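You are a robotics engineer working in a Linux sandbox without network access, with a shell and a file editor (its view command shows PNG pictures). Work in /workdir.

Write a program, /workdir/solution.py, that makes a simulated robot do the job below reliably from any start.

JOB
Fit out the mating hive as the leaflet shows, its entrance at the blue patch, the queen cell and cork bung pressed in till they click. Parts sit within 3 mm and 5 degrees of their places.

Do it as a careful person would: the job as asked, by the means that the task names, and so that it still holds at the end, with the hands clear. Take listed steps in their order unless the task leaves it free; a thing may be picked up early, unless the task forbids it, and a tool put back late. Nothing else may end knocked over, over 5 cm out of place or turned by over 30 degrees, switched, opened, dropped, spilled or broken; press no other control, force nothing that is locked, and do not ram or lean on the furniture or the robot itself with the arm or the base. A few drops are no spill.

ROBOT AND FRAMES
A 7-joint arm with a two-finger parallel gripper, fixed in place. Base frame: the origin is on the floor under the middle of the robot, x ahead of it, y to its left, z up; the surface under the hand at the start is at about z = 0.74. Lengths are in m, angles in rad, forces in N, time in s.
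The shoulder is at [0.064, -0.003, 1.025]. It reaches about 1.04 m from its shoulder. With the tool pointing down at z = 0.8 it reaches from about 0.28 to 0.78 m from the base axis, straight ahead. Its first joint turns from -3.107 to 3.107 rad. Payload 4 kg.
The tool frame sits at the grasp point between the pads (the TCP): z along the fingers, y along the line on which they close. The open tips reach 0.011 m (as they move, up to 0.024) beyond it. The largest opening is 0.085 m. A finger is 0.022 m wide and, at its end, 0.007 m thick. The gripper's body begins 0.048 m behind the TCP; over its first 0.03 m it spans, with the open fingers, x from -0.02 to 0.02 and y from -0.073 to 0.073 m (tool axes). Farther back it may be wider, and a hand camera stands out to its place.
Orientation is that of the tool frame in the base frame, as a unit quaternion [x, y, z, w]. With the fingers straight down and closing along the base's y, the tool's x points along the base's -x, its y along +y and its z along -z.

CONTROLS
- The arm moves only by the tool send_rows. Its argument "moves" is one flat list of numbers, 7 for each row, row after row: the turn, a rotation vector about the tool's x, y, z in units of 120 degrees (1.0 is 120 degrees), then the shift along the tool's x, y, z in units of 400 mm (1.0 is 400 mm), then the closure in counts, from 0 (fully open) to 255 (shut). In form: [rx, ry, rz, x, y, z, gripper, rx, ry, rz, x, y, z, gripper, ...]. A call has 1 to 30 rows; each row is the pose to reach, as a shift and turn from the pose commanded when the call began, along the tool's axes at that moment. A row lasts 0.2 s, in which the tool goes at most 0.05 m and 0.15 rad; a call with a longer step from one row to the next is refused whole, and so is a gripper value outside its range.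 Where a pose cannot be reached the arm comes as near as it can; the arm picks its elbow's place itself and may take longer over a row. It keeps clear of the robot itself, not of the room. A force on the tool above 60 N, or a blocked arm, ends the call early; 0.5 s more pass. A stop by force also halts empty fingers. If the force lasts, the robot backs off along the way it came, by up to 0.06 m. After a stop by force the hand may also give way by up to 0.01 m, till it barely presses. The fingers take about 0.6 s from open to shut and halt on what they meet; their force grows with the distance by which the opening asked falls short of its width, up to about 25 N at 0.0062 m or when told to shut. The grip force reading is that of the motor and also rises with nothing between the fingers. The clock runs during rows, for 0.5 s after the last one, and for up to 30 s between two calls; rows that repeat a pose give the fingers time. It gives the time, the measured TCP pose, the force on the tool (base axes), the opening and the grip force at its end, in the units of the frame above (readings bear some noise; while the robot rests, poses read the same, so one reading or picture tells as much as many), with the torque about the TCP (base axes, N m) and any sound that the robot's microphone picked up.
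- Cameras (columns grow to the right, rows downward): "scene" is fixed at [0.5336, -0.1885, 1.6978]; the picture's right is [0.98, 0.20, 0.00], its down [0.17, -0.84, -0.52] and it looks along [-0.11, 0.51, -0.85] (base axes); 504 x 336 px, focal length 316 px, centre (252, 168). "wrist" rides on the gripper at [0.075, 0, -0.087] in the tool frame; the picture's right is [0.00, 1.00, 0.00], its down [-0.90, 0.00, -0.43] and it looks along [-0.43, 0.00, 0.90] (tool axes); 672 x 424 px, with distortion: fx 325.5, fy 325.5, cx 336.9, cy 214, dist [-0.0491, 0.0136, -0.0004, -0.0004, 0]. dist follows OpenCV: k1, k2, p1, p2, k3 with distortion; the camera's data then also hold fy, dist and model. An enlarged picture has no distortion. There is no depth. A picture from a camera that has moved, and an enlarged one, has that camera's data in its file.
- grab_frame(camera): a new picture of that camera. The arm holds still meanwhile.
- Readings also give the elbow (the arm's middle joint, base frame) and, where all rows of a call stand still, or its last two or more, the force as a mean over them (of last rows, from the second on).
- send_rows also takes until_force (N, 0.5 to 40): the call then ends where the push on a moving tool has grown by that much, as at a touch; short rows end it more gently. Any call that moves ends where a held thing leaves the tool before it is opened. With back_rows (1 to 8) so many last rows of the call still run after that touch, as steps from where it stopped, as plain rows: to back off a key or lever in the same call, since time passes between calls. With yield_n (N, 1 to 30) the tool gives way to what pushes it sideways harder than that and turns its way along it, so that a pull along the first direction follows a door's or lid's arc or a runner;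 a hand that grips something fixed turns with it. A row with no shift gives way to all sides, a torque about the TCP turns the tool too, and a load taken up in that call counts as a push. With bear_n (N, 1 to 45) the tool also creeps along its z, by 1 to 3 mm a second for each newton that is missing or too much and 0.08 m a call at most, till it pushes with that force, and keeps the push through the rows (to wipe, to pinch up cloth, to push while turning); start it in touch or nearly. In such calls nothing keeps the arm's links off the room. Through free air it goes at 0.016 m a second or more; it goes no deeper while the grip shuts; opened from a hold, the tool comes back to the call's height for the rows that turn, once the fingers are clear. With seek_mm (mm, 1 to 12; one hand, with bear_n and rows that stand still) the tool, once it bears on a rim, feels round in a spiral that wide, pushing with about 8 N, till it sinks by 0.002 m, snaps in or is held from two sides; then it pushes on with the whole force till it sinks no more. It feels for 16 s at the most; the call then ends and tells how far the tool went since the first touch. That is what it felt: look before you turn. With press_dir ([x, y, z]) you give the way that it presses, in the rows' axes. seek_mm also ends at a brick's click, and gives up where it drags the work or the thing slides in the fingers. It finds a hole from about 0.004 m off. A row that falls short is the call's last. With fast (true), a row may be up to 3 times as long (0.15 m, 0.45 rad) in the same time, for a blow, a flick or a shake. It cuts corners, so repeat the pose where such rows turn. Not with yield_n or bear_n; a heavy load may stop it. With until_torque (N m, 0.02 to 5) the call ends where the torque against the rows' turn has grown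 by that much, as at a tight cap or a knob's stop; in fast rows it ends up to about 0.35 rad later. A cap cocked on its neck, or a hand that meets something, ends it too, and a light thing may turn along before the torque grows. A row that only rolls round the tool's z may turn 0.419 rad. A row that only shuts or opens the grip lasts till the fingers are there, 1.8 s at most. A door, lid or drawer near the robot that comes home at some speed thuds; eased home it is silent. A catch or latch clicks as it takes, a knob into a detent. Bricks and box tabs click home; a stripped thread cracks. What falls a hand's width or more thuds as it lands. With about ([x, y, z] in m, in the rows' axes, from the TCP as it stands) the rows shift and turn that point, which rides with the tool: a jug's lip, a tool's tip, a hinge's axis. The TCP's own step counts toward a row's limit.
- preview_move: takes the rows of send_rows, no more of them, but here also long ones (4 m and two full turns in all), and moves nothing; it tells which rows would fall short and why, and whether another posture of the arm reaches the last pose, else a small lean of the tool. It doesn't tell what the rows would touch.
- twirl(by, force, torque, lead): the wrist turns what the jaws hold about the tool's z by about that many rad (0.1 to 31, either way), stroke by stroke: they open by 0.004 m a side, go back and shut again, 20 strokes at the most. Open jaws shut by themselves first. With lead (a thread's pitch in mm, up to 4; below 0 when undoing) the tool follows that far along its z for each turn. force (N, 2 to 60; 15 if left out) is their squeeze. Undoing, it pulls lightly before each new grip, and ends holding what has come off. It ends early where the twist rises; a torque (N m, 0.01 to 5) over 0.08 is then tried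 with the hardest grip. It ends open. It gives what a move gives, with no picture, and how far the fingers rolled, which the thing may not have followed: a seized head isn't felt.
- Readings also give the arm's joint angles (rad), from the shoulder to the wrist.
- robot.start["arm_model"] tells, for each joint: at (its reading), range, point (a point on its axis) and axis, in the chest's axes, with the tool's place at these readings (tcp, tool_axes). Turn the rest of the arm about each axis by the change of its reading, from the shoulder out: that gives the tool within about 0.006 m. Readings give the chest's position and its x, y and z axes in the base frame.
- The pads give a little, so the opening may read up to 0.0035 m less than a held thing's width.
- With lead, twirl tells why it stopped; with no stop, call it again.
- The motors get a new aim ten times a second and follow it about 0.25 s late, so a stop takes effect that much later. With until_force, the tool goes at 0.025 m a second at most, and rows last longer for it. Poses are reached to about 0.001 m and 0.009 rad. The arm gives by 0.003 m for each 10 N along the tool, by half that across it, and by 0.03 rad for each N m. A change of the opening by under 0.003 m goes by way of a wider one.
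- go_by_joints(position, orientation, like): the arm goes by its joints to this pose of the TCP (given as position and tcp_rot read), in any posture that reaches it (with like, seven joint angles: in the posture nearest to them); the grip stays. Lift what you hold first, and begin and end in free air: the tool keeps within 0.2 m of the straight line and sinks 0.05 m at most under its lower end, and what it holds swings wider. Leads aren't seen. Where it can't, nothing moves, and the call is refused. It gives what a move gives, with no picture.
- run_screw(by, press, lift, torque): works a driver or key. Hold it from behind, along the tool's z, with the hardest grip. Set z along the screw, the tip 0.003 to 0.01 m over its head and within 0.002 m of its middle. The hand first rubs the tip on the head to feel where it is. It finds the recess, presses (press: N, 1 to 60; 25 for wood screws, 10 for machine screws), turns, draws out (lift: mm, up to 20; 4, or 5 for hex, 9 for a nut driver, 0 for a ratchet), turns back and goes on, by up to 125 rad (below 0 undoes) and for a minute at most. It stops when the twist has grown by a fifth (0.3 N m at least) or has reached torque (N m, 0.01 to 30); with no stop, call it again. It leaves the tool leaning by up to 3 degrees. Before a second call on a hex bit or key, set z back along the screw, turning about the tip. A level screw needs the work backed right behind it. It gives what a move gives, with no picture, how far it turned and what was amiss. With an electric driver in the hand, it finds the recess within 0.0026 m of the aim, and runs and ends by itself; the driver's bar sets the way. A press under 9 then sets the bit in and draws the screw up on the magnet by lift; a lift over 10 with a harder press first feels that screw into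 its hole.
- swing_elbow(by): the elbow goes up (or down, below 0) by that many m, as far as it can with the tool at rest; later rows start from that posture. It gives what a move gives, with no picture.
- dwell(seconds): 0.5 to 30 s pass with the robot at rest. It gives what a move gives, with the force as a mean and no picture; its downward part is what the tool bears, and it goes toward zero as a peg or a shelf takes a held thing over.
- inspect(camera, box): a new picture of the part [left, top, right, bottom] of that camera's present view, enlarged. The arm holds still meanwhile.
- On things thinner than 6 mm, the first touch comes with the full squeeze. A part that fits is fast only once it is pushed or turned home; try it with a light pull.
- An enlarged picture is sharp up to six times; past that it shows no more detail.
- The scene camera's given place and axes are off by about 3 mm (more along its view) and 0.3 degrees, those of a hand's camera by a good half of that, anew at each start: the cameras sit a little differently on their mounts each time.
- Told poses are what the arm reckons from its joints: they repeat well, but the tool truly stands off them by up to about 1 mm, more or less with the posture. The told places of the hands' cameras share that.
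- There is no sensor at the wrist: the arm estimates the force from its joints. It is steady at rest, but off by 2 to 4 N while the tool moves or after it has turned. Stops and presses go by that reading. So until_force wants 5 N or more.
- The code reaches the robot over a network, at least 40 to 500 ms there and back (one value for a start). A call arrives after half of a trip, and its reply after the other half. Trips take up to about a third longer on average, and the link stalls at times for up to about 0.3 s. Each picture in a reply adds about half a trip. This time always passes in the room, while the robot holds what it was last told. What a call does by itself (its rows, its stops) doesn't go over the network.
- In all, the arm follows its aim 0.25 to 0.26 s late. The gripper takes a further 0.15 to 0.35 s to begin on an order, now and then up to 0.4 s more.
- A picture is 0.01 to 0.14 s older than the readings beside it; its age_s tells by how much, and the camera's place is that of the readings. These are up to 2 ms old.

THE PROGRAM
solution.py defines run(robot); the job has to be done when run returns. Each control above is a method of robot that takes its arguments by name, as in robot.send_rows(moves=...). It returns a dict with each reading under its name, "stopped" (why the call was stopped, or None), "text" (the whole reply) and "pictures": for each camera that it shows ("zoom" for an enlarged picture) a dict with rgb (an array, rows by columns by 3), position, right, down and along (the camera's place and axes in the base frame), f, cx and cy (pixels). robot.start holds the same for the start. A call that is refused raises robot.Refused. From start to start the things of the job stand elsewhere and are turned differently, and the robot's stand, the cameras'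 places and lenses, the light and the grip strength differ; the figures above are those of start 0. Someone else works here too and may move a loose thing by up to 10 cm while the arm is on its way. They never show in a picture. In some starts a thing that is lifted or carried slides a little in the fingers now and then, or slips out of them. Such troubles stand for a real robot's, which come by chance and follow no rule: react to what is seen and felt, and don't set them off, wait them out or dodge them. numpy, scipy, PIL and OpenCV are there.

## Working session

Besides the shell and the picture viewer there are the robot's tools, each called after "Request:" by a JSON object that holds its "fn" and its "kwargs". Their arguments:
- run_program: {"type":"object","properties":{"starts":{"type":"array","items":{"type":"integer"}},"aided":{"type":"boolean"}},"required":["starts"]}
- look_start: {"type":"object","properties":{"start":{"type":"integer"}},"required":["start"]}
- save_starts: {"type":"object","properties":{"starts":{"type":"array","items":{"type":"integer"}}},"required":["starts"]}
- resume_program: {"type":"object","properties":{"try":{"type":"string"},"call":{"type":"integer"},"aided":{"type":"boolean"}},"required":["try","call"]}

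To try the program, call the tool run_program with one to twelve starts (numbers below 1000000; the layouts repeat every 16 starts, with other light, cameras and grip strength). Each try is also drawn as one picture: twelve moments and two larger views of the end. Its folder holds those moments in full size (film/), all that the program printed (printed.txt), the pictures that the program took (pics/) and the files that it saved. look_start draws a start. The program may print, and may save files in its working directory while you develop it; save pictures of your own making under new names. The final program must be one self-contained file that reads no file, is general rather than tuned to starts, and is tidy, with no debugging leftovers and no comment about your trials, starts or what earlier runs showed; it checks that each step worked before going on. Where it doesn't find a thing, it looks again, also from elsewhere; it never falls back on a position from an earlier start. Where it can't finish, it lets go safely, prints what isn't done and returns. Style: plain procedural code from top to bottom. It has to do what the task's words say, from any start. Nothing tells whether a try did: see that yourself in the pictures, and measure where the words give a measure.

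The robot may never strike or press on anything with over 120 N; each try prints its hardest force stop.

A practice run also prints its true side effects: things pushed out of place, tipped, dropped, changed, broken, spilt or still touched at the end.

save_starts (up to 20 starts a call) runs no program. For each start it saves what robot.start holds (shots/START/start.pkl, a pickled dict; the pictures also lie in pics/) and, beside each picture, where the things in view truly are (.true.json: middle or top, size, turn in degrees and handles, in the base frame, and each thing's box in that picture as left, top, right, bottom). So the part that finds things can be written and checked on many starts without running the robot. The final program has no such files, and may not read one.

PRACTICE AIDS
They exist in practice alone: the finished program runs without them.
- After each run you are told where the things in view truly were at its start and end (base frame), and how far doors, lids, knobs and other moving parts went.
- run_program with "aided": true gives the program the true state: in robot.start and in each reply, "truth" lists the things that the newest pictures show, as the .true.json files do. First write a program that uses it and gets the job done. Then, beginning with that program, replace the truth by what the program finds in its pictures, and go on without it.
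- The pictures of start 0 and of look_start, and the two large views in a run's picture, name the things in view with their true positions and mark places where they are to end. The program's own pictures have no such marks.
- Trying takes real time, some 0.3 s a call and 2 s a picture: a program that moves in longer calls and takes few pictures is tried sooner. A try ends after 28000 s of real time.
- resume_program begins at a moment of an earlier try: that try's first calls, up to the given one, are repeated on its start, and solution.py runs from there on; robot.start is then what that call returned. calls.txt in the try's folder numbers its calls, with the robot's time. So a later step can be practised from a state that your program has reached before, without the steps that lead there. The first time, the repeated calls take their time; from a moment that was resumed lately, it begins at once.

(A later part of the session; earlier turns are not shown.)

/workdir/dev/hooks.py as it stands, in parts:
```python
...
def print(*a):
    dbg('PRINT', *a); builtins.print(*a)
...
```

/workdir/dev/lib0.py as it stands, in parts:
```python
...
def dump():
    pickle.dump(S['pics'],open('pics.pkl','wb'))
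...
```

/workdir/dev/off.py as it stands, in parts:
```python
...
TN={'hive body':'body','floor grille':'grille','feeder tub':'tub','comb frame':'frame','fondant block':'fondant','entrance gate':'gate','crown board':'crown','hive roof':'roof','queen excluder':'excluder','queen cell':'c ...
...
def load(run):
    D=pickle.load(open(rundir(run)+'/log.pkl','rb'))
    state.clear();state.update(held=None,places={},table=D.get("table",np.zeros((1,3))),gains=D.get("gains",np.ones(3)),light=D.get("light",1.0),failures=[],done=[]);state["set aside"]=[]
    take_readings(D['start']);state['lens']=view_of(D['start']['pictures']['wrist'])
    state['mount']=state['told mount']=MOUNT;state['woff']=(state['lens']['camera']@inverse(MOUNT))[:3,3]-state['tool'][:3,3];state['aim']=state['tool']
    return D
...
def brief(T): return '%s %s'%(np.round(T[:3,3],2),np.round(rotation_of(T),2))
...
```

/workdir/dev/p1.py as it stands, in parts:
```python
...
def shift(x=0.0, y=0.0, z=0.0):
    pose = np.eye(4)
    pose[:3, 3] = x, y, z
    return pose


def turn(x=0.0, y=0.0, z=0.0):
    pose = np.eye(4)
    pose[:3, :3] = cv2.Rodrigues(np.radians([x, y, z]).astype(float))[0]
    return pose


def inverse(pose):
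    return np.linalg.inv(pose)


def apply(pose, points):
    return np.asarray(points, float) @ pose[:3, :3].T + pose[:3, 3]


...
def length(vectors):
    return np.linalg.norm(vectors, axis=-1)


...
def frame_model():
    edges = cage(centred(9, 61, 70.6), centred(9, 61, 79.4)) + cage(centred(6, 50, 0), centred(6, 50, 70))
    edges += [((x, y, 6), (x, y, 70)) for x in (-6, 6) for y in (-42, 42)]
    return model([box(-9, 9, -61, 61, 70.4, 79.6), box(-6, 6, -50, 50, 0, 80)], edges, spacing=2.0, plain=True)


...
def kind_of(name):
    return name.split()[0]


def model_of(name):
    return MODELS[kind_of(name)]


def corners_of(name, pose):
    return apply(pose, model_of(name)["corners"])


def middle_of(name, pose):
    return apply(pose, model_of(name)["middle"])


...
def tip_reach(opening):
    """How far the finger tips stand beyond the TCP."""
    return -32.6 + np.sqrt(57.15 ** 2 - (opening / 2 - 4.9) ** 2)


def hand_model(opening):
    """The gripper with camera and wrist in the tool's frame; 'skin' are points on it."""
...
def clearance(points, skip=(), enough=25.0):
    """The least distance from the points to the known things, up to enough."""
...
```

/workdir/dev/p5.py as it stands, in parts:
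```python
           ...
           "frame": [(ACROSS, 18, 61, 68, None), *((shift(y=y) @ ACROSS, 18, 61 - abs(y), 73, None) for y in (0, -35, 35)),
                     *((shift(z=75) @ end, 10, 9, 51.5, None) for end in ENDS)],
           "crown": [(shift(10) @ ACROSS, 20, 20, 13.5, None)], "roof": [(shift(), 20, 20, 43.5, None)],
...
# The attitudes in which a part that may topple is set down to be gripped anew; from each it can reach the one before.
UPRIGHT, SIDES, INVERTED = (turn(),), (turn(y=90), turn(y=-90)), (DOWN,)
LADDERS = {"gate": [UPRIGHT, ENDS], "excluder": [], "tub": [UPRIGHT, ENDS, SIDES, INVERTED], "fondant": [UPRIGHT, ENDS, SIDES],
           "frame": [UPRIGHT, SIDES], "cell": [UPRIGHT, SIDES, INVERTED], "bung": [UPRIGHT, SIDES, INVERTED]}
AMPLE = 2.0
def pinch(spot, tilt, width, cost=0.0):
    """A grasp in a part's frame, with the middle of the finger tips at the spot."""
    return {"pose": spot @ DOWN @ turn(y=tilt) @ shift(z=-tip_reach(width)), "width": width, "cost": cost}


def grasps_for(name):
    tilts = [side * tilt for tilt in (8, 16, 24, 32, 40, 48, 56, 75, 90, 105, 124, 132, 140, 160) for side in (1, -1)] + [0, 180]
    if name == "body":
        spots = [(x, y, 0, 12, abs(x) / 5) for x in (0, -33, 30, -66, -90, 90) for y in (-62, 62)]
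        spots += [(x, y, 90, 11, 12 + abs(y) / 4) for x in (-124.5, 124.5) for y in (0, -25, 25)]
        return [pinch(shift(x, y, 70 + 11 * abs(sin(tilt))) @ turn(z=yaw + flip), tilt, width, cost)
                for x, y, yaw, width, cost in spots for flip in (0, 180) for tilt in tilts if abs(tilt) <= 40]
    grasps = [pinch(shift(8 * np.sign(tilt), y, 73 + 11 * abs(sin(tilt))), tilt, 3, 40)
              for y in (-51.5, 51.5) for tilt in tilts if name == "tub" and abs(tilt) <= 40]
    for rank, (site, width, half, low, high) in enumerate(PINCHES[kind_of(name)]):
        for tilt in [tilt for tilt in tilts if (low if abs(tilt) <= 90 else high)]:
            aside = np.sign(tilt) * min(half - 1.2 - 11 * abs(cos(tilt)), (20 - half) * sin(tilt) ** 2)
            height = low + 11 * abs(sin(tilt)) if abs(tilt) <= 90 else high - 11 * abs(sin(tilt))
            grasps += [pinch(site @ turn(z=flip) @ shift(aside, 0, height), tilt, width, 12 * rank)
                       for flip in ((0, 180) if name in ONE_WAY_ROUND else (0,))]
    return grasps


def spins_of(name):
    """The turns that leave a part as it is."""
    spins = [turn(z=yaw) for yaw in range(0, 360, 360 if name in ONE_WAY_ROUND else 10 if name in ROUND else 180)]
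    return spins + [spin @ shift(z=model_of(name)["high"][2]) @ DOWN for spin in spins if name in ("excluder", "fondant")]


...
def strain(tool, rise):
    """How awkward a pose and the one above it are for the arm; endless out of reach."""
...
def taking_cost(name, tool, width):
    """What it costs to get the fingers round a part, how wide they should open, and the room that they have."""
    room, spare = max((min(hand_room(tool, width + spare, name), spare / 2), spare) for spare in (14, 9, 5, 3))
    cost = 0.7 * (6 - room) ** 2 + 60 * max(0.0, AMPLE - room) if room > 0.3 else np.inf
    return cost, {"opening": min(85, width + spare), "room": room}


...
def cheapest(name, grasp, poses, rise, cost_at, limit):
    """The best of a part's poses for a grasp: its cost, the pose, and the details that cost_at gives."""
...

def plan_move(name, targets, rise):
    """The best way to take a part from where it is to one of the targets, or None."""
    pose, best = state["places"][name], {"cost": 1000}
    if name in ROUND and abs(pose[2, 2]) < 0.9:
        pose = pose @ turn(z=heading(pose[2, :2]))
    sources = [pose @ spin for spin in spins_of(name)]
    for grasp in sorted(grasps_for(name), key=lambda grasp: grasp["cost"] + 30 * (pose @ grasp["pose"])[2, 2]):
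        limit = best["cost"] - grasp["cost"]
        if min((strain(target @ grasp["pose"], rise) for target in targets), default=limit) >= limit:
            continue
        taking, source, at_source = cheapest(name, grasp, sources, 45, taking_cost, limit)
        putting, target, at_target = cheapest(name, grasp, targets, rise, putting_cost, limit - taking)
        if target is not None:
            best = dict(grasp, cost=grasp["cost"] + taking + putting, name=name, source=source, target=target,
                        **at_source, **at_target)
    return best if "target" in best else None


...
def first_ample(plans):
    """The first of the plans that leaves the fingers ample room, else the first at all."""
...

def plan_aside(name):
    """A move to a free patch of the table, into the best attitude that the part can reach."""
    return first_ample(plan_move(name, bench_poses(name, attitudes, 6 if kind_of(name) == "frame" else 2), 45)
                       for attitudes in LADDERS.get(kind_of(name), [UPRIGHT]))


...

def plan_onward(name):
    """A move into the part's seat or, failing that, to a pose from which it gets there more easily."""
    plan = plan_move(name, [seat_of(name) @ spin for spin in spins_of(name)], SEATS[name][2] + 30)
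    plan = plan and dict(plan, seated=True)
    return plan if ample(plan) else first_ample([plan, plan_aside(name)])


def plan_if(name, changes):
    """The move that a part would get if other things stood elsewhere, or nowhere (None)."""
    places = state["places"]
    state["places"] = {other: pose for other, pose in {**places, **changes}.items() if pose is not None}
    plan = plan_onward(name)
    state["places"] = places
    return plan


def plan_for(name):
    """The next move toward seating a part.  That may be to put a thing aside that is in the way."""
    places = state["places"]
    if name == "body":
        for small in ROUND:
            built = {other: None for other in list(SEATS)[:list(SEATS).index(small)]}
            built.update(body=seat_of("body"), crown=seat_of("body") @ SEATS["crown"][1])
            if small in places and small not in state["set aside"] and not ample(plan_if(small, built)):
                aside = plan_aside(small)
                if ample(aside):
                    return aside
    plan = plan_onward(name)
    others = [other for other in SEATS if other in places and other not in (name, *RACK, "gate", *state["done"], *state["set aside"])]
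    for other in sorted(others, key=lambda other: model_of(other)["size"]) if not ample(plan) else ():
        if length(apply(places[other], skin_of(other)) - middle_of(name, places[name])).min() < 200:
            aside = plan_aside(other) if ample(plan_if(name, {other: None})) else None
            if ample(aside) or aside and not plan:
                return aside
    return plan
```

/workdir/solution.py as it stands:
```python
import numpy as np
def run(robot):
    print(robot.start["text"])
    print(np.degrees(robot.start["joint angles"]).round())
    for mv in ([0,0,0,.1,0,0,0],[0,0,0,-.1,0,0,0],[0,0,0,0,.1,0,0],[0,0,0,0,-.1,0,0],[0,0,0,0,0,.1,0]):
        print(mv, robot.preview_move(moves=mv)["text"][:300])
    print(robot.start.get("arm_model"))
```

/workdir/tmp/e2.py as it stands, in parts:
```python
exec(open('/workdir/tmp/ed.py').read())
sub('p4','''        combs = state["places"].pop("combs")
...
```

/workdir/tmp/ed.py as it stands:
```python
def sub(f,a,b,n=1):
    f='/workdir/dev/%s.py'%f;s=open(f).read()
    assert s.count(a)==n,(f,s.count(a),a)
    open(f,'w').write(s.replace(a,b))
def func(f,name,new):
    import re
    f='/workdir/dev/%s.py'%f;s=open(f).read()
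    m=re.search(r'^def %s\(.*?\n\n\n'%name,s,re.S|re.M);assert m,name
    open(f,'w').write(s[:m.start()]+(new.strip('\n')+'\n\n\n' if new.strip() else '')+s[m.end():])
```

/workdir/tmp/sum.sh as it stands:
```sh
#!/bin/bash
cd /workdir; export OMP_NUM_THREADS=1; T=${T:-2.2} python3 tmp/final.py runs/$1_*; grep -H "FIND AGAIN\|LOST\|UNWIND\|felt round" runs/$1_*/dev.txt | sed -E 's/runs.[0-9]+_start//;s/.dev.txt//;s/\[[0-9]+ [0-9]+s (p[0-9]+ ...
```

View /workdir/tmp/a.png

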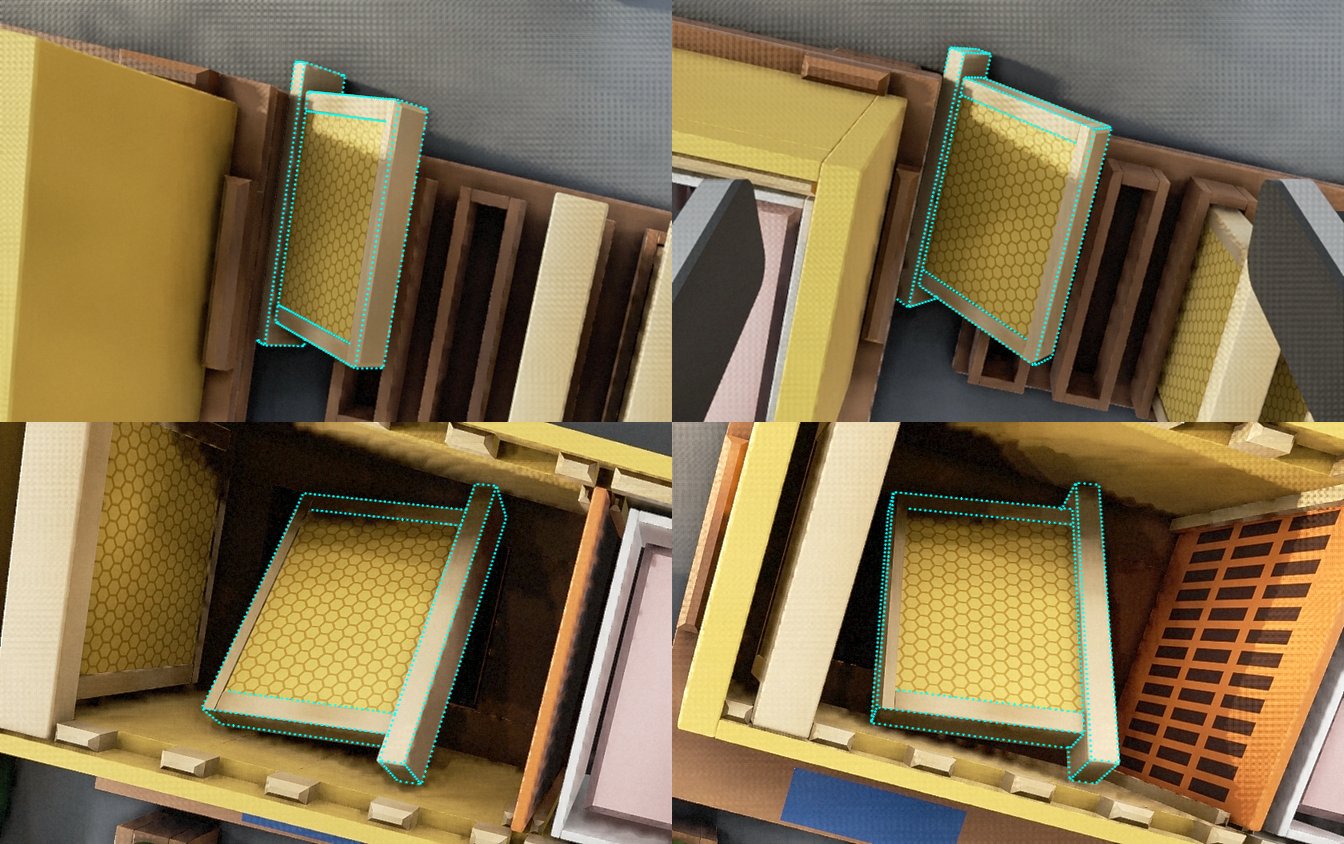

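```bash
cd /workdir; cat > tmp/e1.py <<'E'
exec(open('/workdir/tmp/ed.py').read())
sub('p5','''                     *((shift(z=75) @ end, 10, 9, 51.5, None) for end in ENDS)],''','''                     *((shift(z=75) @ end, 10, 9, 51.5, None) for end in ENDS),
                     (DOWN @ ACROSS, 12, 50, -14, None), (shift(z=40) @ ACROSS @ ENDS[0], 80, 50, -3, None)],''')
sub('p5','''    for rank, (site, width, half, low, high) in enumerate(PINCHES''','''    grasps += [pinch(shift(5.5, y, 75) @ ACROSS @ ENDS[0], 0, 10, 120) for y in (0, -25, 25) if kind_of(name) == "frame"]
    for rank, (site, width, half, low, high) in enumerate(PINCHES''')
sub('p5','''UPRIGHT, SIDES, INVERTED = (turn(),), (turn(y=90), turn(y=-90)), (DOWN,)''','''UPRIGHT, SIDES, ASLANT, INVERTED = (turn(),), (turn(y=90), turn(y=-90)), (turn(y=125),), (DOWN,)''')
sub('p5','''"frame": [UPRIGHT, SIDES],''','''"frame": [UPRIGHT, SIDES, ASLANT],''')
sub('p1','''    edges += [((x, y, 6), (x, y, 70)) for x in (-6, 6) for y in (-42, 42)]''','''    edges += [((x, y, 6), (x, y, 70)) for x in (-6, 6) for y in (-42, 42)] + [((x, -42, 6), (x, 42, 6)) for x in (-6, 6)]''')
E
python3 tmp/e1.py; cat > tmp/pl.py <<'E'
exec(open('/workdir/dev/off.py').read())
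def table_of(D):
    P=[e for e in D['log'] if e['by']=='confirm' and 'grille' in e['places']][0]['places']
    return ConvexHull(np.concatenate([corners_of(t,p)[:,:2] for t,p in P.items() if t!='robot'])).equations
def show(p): return p and {k:(brief(v) if np.ndim(v) else round(float(v),1) if not isinstance(v,str) else v) for k,v in p.items() if k!='source'}
if __name__=='__main__':
  for r,n,P in(('029_start157','frame 2',None),('029_start159','frame 4',None),('029_start156','frame 2',shift(318.,523.6,802.)@turn(94.01,-1.9,86.96))):
    D=load(r);state['places']=dict(D['places']);state['done']=D['log'][-1]['done'];state['table']=table_of(D)
    if P is not None: state['places'][n]=P
    t=time.time();print(r,show(plan_for(n)),round(time.time()-t))
    for k in list(state['places']):
        if kind_of(k)=='frame' and k!=n and k not in state['done']: del state['places'][k]
    if P is None: print('  empty rack',show(plan_for(n)))
E
export OMP_NUM_THREADS=1 OPENBLAS_NUM_THREADS=1; python3 tmp/pl.py
```

```text
029_start157 None 39
  empty rack {'pose': '[ -0.    14.94 -12.89] [ 18.82  18.82 -88.56]', 'width': 12.0, 'cost': 141.3, 'name': 'frame 2', 'target': '[470.95 179.8  793.03] [-136.6    49.72   71.11]', 'opening': 26.0, 'room': 6.0, 'height': 0.0}
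029_start159 {'pose': '[ -0.     4.   -11.83] [  6.28   6.28 -89.84]', 'width': 12.0, 'cost': 137.7, 'name': 'frame 4', 'target': '[470.37 119.17 793.03] [-136.6    49.72   71.11]', 'opening': 26.0, 'room': 5.1, 'height': 0.0} 18
  empty rack {'pose': '[ -0.    -0.   -10.54] [ -0.   0. -90.]', 'width': 12.0, 'cost': 136.5, 'name': 'frame 4', 'target': '[461.66 111.85 793.03] [-121.03   69.88   63.01]', 'opening': 26.0, 'room': 6.0, 'height': 0.0}
029_start156 None 65
```

```bash
cd /workdir; cat > tmp/t1.py <<'E'
__name__='x';exec(open('/workdir/tmp/pl.py').read())
D=load('029_start156');n='frame 2';state['places']=dict(D['places']);state['done']=D['log'][-1]['done'];state['table']=table_of(D)
P=state['places'][n]=shift(318.,523.6,802.)@turn(94.01,-1.9,86.96)
H=inverse(state['places']['body']);print(brief(H@P));print(corners_of(n,H@P)[:8])
for g in grasps_for(n):
    if g['cost']==120 or g['width']==80 and abs(g['pose'][0,2])>.999:
        for s in spins_of(n):
            T=P@s@g['pose']
            if T[2,2]<0:
                sk=apply(T,hand_model(g['width']+5)['skin']);pl=state['places'];out={}
                for k in pl:
                    state['places']={k:pl[k]};c=clearance(sk)
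                    if c<10: out[k]=round(c,1)
                state['places']=pl
                print(g['width'],brief(H@T),strain(T,45),taking_cost(n,T,g['width']),out)
E
python3 tmp/t1.py
```

```text
[-66.39 -10.21  32.23] [100.08  39.09 119.24]
[[  1.49  45.48  -0.15]
 [ -1.88  55.25  14.58]
 [  3.87 -45.7   82.85]
 [  7.24 -55.48  68.11]
 [ 10.52  46.8    1.04]
 [  7.15  56.57  15.78]
 [ 12.9  -44.39  84.04]
 [ 16.27 -54.16  69.3 ]]
10 [ 1.56 16.86 66.54] [ 116.94 -105.26   43.47] inf (inf, {'opening': 15, 'room': np.float64(-2.7491825406451653)}) {'body': np.float64(-2.7), 'frame 2': np.float64(-0.4)}
10 [ 0.39 37.55 52.56] [ 116.94 -105.26   43.47] inf (inf, {'opening': 19, 'room': np.float64(-5.940850172394562)}) {'body': np.float64(-6.0), 'frame 2': np.float64(-0.4)}
10 [ 2.74 -3.83 80.53] [ 116.94 -105.26   43.47] inf (0.0, {'opening': 24, 'room': 6.0}) {'frame 2': np.float64(-0.4)}
80 [-28.93   0.68  45.19] [ 116.94 -105.26   43.47] inf (inf, {'opening': 85, 'room': np.float64(-5.8415305127851695)}) {'body': np.float64(-2.5), 'frame 1': np.float64(-5.8), 'frame 2': np.float64(2.5)}
```

```bash
cd /workdir; cat > tmp/e1.py <<'E'
exec(open('/workdir/tmp/ed.py').read())
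sub('p5','''                     *((shift(z=75) @ end, 10, 9, 51.5, None) for end in ENDS),
                     (DOWN @ ACROSS, 12, 50, -14, None), (shift(z=40) @ ACROSS @ ENDS[0], 80, 50, -3, None)],''','''                     *((shift(z=75) @ end, 10, 9, 51.5, None) for end in ENDS)],''')
sub('p5','''    grasps += [pinch(shift(5.5, y, 75) @ ACROSS @ ENDS[0], 0, 10, 120) for y in (0, -25, 25) if kind_of(name) == "frame"]
''','')
sub('p5','''def spins_of(name):''','''def pinches_from(hand, face, width, pose):
    """The deepest pinches side by side on a face of a part at a pose, by a hand of one attitude in the part's frame."""
    spots, skin, grasps = apply(inverse(hand), face), hand_model(width + 3)["skin"], []
    for x in np.arange(spots[:, 0].min() + 2, spots[:, 0].max(), 6):
        depths = np.sort(spots[abs(spots[:, 0] - x) < 11, 2])
        for area in [area for area in (240, 140, 90, 44) if area < len(depths)]:
            tool = hand @ shift(x, spots[0, 1], depths[area] - tip_reach(width))
            if all(clearance(apply(pose @ tool, points), enough=1.0) > 0.2 for points in (skin[::9], skin)):
                grasps.append({"pose": tool, "width": width, "cost": 8000 / area + abs(x - spots[:, 0].mean()) / 4})
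                break
    return grasps


def odd_grasps(name):
    """Grasps, however shallow, on any two faces that the fingers can reach as a part lies now."""
    pose, grasps = state["places"][name], []
    for piece in model_of(name)["solids"] if name not in ("body", *ROUND) else ():
        for site in (turn(), ACROSS, ENDS[0]):
            corners = apply(inverse(site), piece["corners"])
            (x0, y0, z0), (x1, y1, z1) = corners.min(0), corners.max(0)
            face = apply(site, [(x, (y0 + y1) / 2, z) for x in np.arange(x0 + 0.5, x1) for z in np.arange(z0 + 0.5, z1)])
            for hand in [site @ turn(y=tilt) @ turn(z=flip) for tilt in range(0, 360, 15) for flip in (0, 180)]:
                if y1 - y0 < 81 and strain(pose @ shift(*face.mean(0)) @ hand @ shift(z=-50), 45) < np.inf:
                    grasps += sorted(pinches_from(hand, face, y1 - y0, pose), key=lambda grasp: grasp["cost"])[:6]
    return grasps


def spins_of(name):''')
sub('p5','''def plan_move(name, targets, rise):''','''def plan_move(name, grasps, targets, rise):''')
sub('p5','''sorted(grasps_for(name), key''','''sorted(grasps, key''')
sub('p5','''        if min((strain(target @ grasp["pose"], rise) for target in targets), default=limit) >= limit:
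            continue
        taking, source, at_source = cheapest(name, grasp, sources, 45, taking_cost, limit)
''','''        if not all(any(strain(end @ grasp["pose"], 0) < limit for end in ends) for ends in (sources, targets)):
            continue
        taking, source, at_source = cheapest(name, grasp, sources, 45, taking_cost, limit)
        if source is None:
            continue
''')
sub('p5','''def plan_aside(name):''','''def plan_aside(name, grasps):''')
sub('p5','''first_ample(plan_move(name, bench_poses''','''first_ample(plan_move(name, grasps, bench_poses''')
sub('p5','''def plan_onward(name):''','''def plan_onward(name, grasps):''')
sub('p5','''plan_move(name, [seat_of''','''plan_move(name, grasps, [seat_of''')
sub('p5','''[plan, plan_aside(name)]''','''[plan, plan_aside(name, grasps)]''')
sub('p5','''plan = plan_onward(name)''','''plan = plan_onward(name, grasps_for(name))''',2)
sub('p5','''plan_aside(small)''','''plan_aside(small, grasps_for(small))''')
sub('p5','''plan_aside(other)''','''plan_aside(other, grasps_for(other))''')
sub('p5','''                return aside
    return plan
''','''                return aside
    return plan or plan_onward(name, odd_grasps(name))
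''')
E
python3 tmp/e1.py; export OMP_NUM_THREADS=1 OPENBLAS_NUM_THREADS=1; python3 tmp/pl.py
```

```text
029_start157 {'pose': '[ 0.   56.88 -3.28] [ 46.72  46.72 -80.93]', 'width': 12.0, 'cost': 182.9, 'name': 'frame 2', 'target': '[470.95 179.8  793.03] [-136.6    49.72   71.11]', 'opening': 17.0, 'room': 2.5, 'height': 0.0} 9
  empty rack {'pose': '[  0.    16.35 -13.14] [ 11.77  11.77 -89.44]', 'width': 12.0, 'cost': 105.0, 'name': 'frame 2', 'target': '[470.95 179.8  793.03] [-136.6    49.72   71.11]', 'opening': 26.0, 'room': 6.0, 'height': 0.0}
029_start159 {'pose': '[  0.    -0.5  -13.04] [ -0.  -0. -90.]', 'width': 12.0, 'cost': 98.3, 'name': 'frame 4', 'target': '[461.66 111.85 793.03] [-121.03   69.88   63.01]', 'opening': 26.0, 'room': 5.3, 'height': 0.0} 11
  empty rack {'pose': '[  0.    -0.5  -13.04] [ -0.  -0. -90.]', 'width': 12.0, 'cost': 97.9, 'name': 'frame 4', 'target': '[461.66 111.85 793.03] [-121.03   69.88   63.01]', 'opening': 26.0, 'room': 6.0, 'height': 0.0}
029_start156 {'pose': '[26.03 62.78 75.  ] [-52.38 -90.73  90.73]', 'width': 9.2, 'cost': 234.2, 'name': 'frame 2', 'target': '[303.21 265.42 740.  ] [  -0.   -0. -120.]', 'opening': 18.2, 'room': 3.9, 'height': 0.0} 34
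```

```bash
cd /workdir; cat > tmp/cl.py <<'E'
exec(open('/workdir/dev/off.py').read())
import re
EV=[]
for r in sorted(glob.glob('runs/02[45679]_*')+glob.glob('runs/0[3-9]*')):
    if not os.path.exists(r+'/log.pkl'): continue
    lines=[l for l in open(r+'/dev.txt') if ' closely ' in l]
    if not lines: continue
    D=load(r)
    for l in lines[:25]:
        m=re.match(r'\[\d+ \d+s p(\d+)\] +closely (\D+?(?: \d)?) (\d) \[',l);i,n,k=int(m[1]),m[2],int(m[3])
        F=[(float(a),shift(*map(float,b.split()))@turn(*map(float,c.split()))) for a,b,c in re.findall(r"\(([\d.]+)\), '\[(.*?)\] \[(.*?)\]'",l)]
        if not F: continue
        es=D['log'][i-k+1:i+1]
        tr=[np.array(t['centre'])*1000 for e in es for t in e['truth'] or [] if TN.get(t['name'])==kind_of(n)]
        err=min([length(c-middle_of(n,F[0][1])) for c in tr],default=99)-5*(n=='body')
        EV.append(dict(run=r,i=i,name=n,found=F,err=err,es=[{k:v for k,v in e.items() if k!='fits'} for e in es],gains=state['gains'],tr=tr))
pickle.dump(EV,open('tmp/cl.pkl','wb'))
for ok in(1,0):
    L=sorted([e for e in EV if (e['err']<4)==ok],key=lambda e:e['found'][0][0]*(1 if ok else -1))
    print(ok,len(L),'; '.join('%.2f %s %s:%d e%.0f'%(e['found'][0][0],e['name'],e['run'][5:].replace('start',''),e['i'],e['err']) for e in L[:24]))
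E
python3 tmp/cl.py
```

```text
1 166 0.16 frame 2 025_114:246 e1; 0.17 frame 2 025_114:180 e1; 0.19 frame 2 025_114:194 e1; 0.20 frame 2 025_114:145 e1; 0.23 crown 025_114:100 e1; 0.30 frame 2 025_114:131 e1; 0.34 frame 2 029_156:119 e2; 0.36 frame 2 029_156:160 e1; 0.38 frame 4 029_159:110 e1; 0.40 frame 2 029_156:105 e1; 0.42 frame 4 029_159:96 e1; 0.44 grille 026_127:36 e2; 0.47 fondant 024_105:118 e3; 0.47 frame 3 024_96:159 e2; 0.47 grille 026_127:50 e2; 0.49 gate 024_104:160 e1; 0.49 frame 4 029_159:124 e1; 0.51 excluder 024_101:83 e1; 0.51 gate 024_104:262 e1; 0.51 gate 024_96:79 e1; 0.52 frame 4 027_143:87 e1; 0.53 frame 3 024_103:173 e1; 0.53 gate 024_104:143 e2; 0.53 gate 024_104:228 e1
0 38 0.57 frame 4 027_132:84 e9; 0.51 frame 2 029_156:178 e156; 0.50 grille 029_153:49 e304; 0.42 gate 024_99:81 e5; 0.40 tub 024_102:224 e792; 0.36 tub 024_102:292 e945; 0.35 gate 029_158:96 e810; 0.35 gate 029_158:121 e813; 0.34 frame 2 029_156:133 e24; 0.34 gate 029_158:108 e808; 0.32 tub 024_102:129 e745; 0.32 tub 024_102:152 e867; 0.32 tub 024_102:247 e782; 0.31 tub 024_102:73 e788; 0.30 tub 024_102:283 e960; 0.30 frame 2 029_156:146 e209; 0.29 tub 024_102:108 e910; 0.29 tub 024_102:116 e911; 0.28 tub 024_102:138 e772; 0.28 tub 024_102:261 e767; 0.27 tub 024_102:270 e776; 0.26 tub 024_102:161 e845; 0.26 tub 024_102:185 e871; 0.25 tub 024_102:171 e931
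```

```bash
cd /workdir; ls dev tmp bak | head -120; wc -l dev/p*.py; cat dev/mk.sh dev/final.sh
```

```text
bak:
c016
c018
c023
c025
c027
final_a.py

dev:
e1.py
e10.py
e11.py
e12.py
e2.py
e3.py
e4.py
e5.py
e6.py
e7.py
e8.py
e9.py
final.sh
hooks.py
lib0.py
meas.py
mk.sh
off.py
p1.py
p2.py
p3.py
p4.py
p5.py
p6.py
st.py

tmp:
a.png
all.png
b.png
b1.png
b1.py
b2.png
b2.py
b3.png
bench.py
bodypar.pkl
bundle.py
cal.pkl
cal2.pkl
cal3.pkl
cl.pkl
cl.py
close.pkl
col.pkl
col.py
col2.py
col3.py
col4.py
colC.pkl
coll.py
comb.py
combs.py
crop.py
d1.py
dropfit.pkl
drops.pkl
drops.py
e.py
e1.py
e2.py
ed.py
final.py
floorpar.pkl
ih.pkl
ih_old.pkl
inhand.py
lay.pkl
lay.py
light.py
log.sh
m.py
mast.py
mont.py
moves.py
multi.py
o.txt
o1
o1.txt
o2
o2.txt
part.sh
pl.py
plan.py
plan_before.txt
pm.py
r112.py
res.py
results.sh
roofb.py
share.py
share2.py
show.py
sl.py
srch.py
stats.py
sum.sh
t.py
t1.py
t2.py
t3.py
t4.py
t5.py
tr.py
v1.py
v2.py
v3.py
v4.py
why.py
   398 dev/p1.py
   208 dev/p2.py
   228 dev/p3.py
   480 dev/p4.py
   249 dev/p5.py
   339 dev/p6.py
  1902 total
#!/bin/bash
cd /workdir; cat dev/p[0-9].py "$@" dev/hooks.py > solution.py; python3 -c "import solution"
#!/bin/bash
# tidy build without hooks
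cd /workdir; cat dev/p[0-9].py | grep -v '^\s*dbg(' | python3 -c "import sys;print(sys.stdin.read().rstrip())" > solution.py; python3 -m py_compile solution.py && wc -l solution.py; grep -n 'brief\|dbg' solution.py
```

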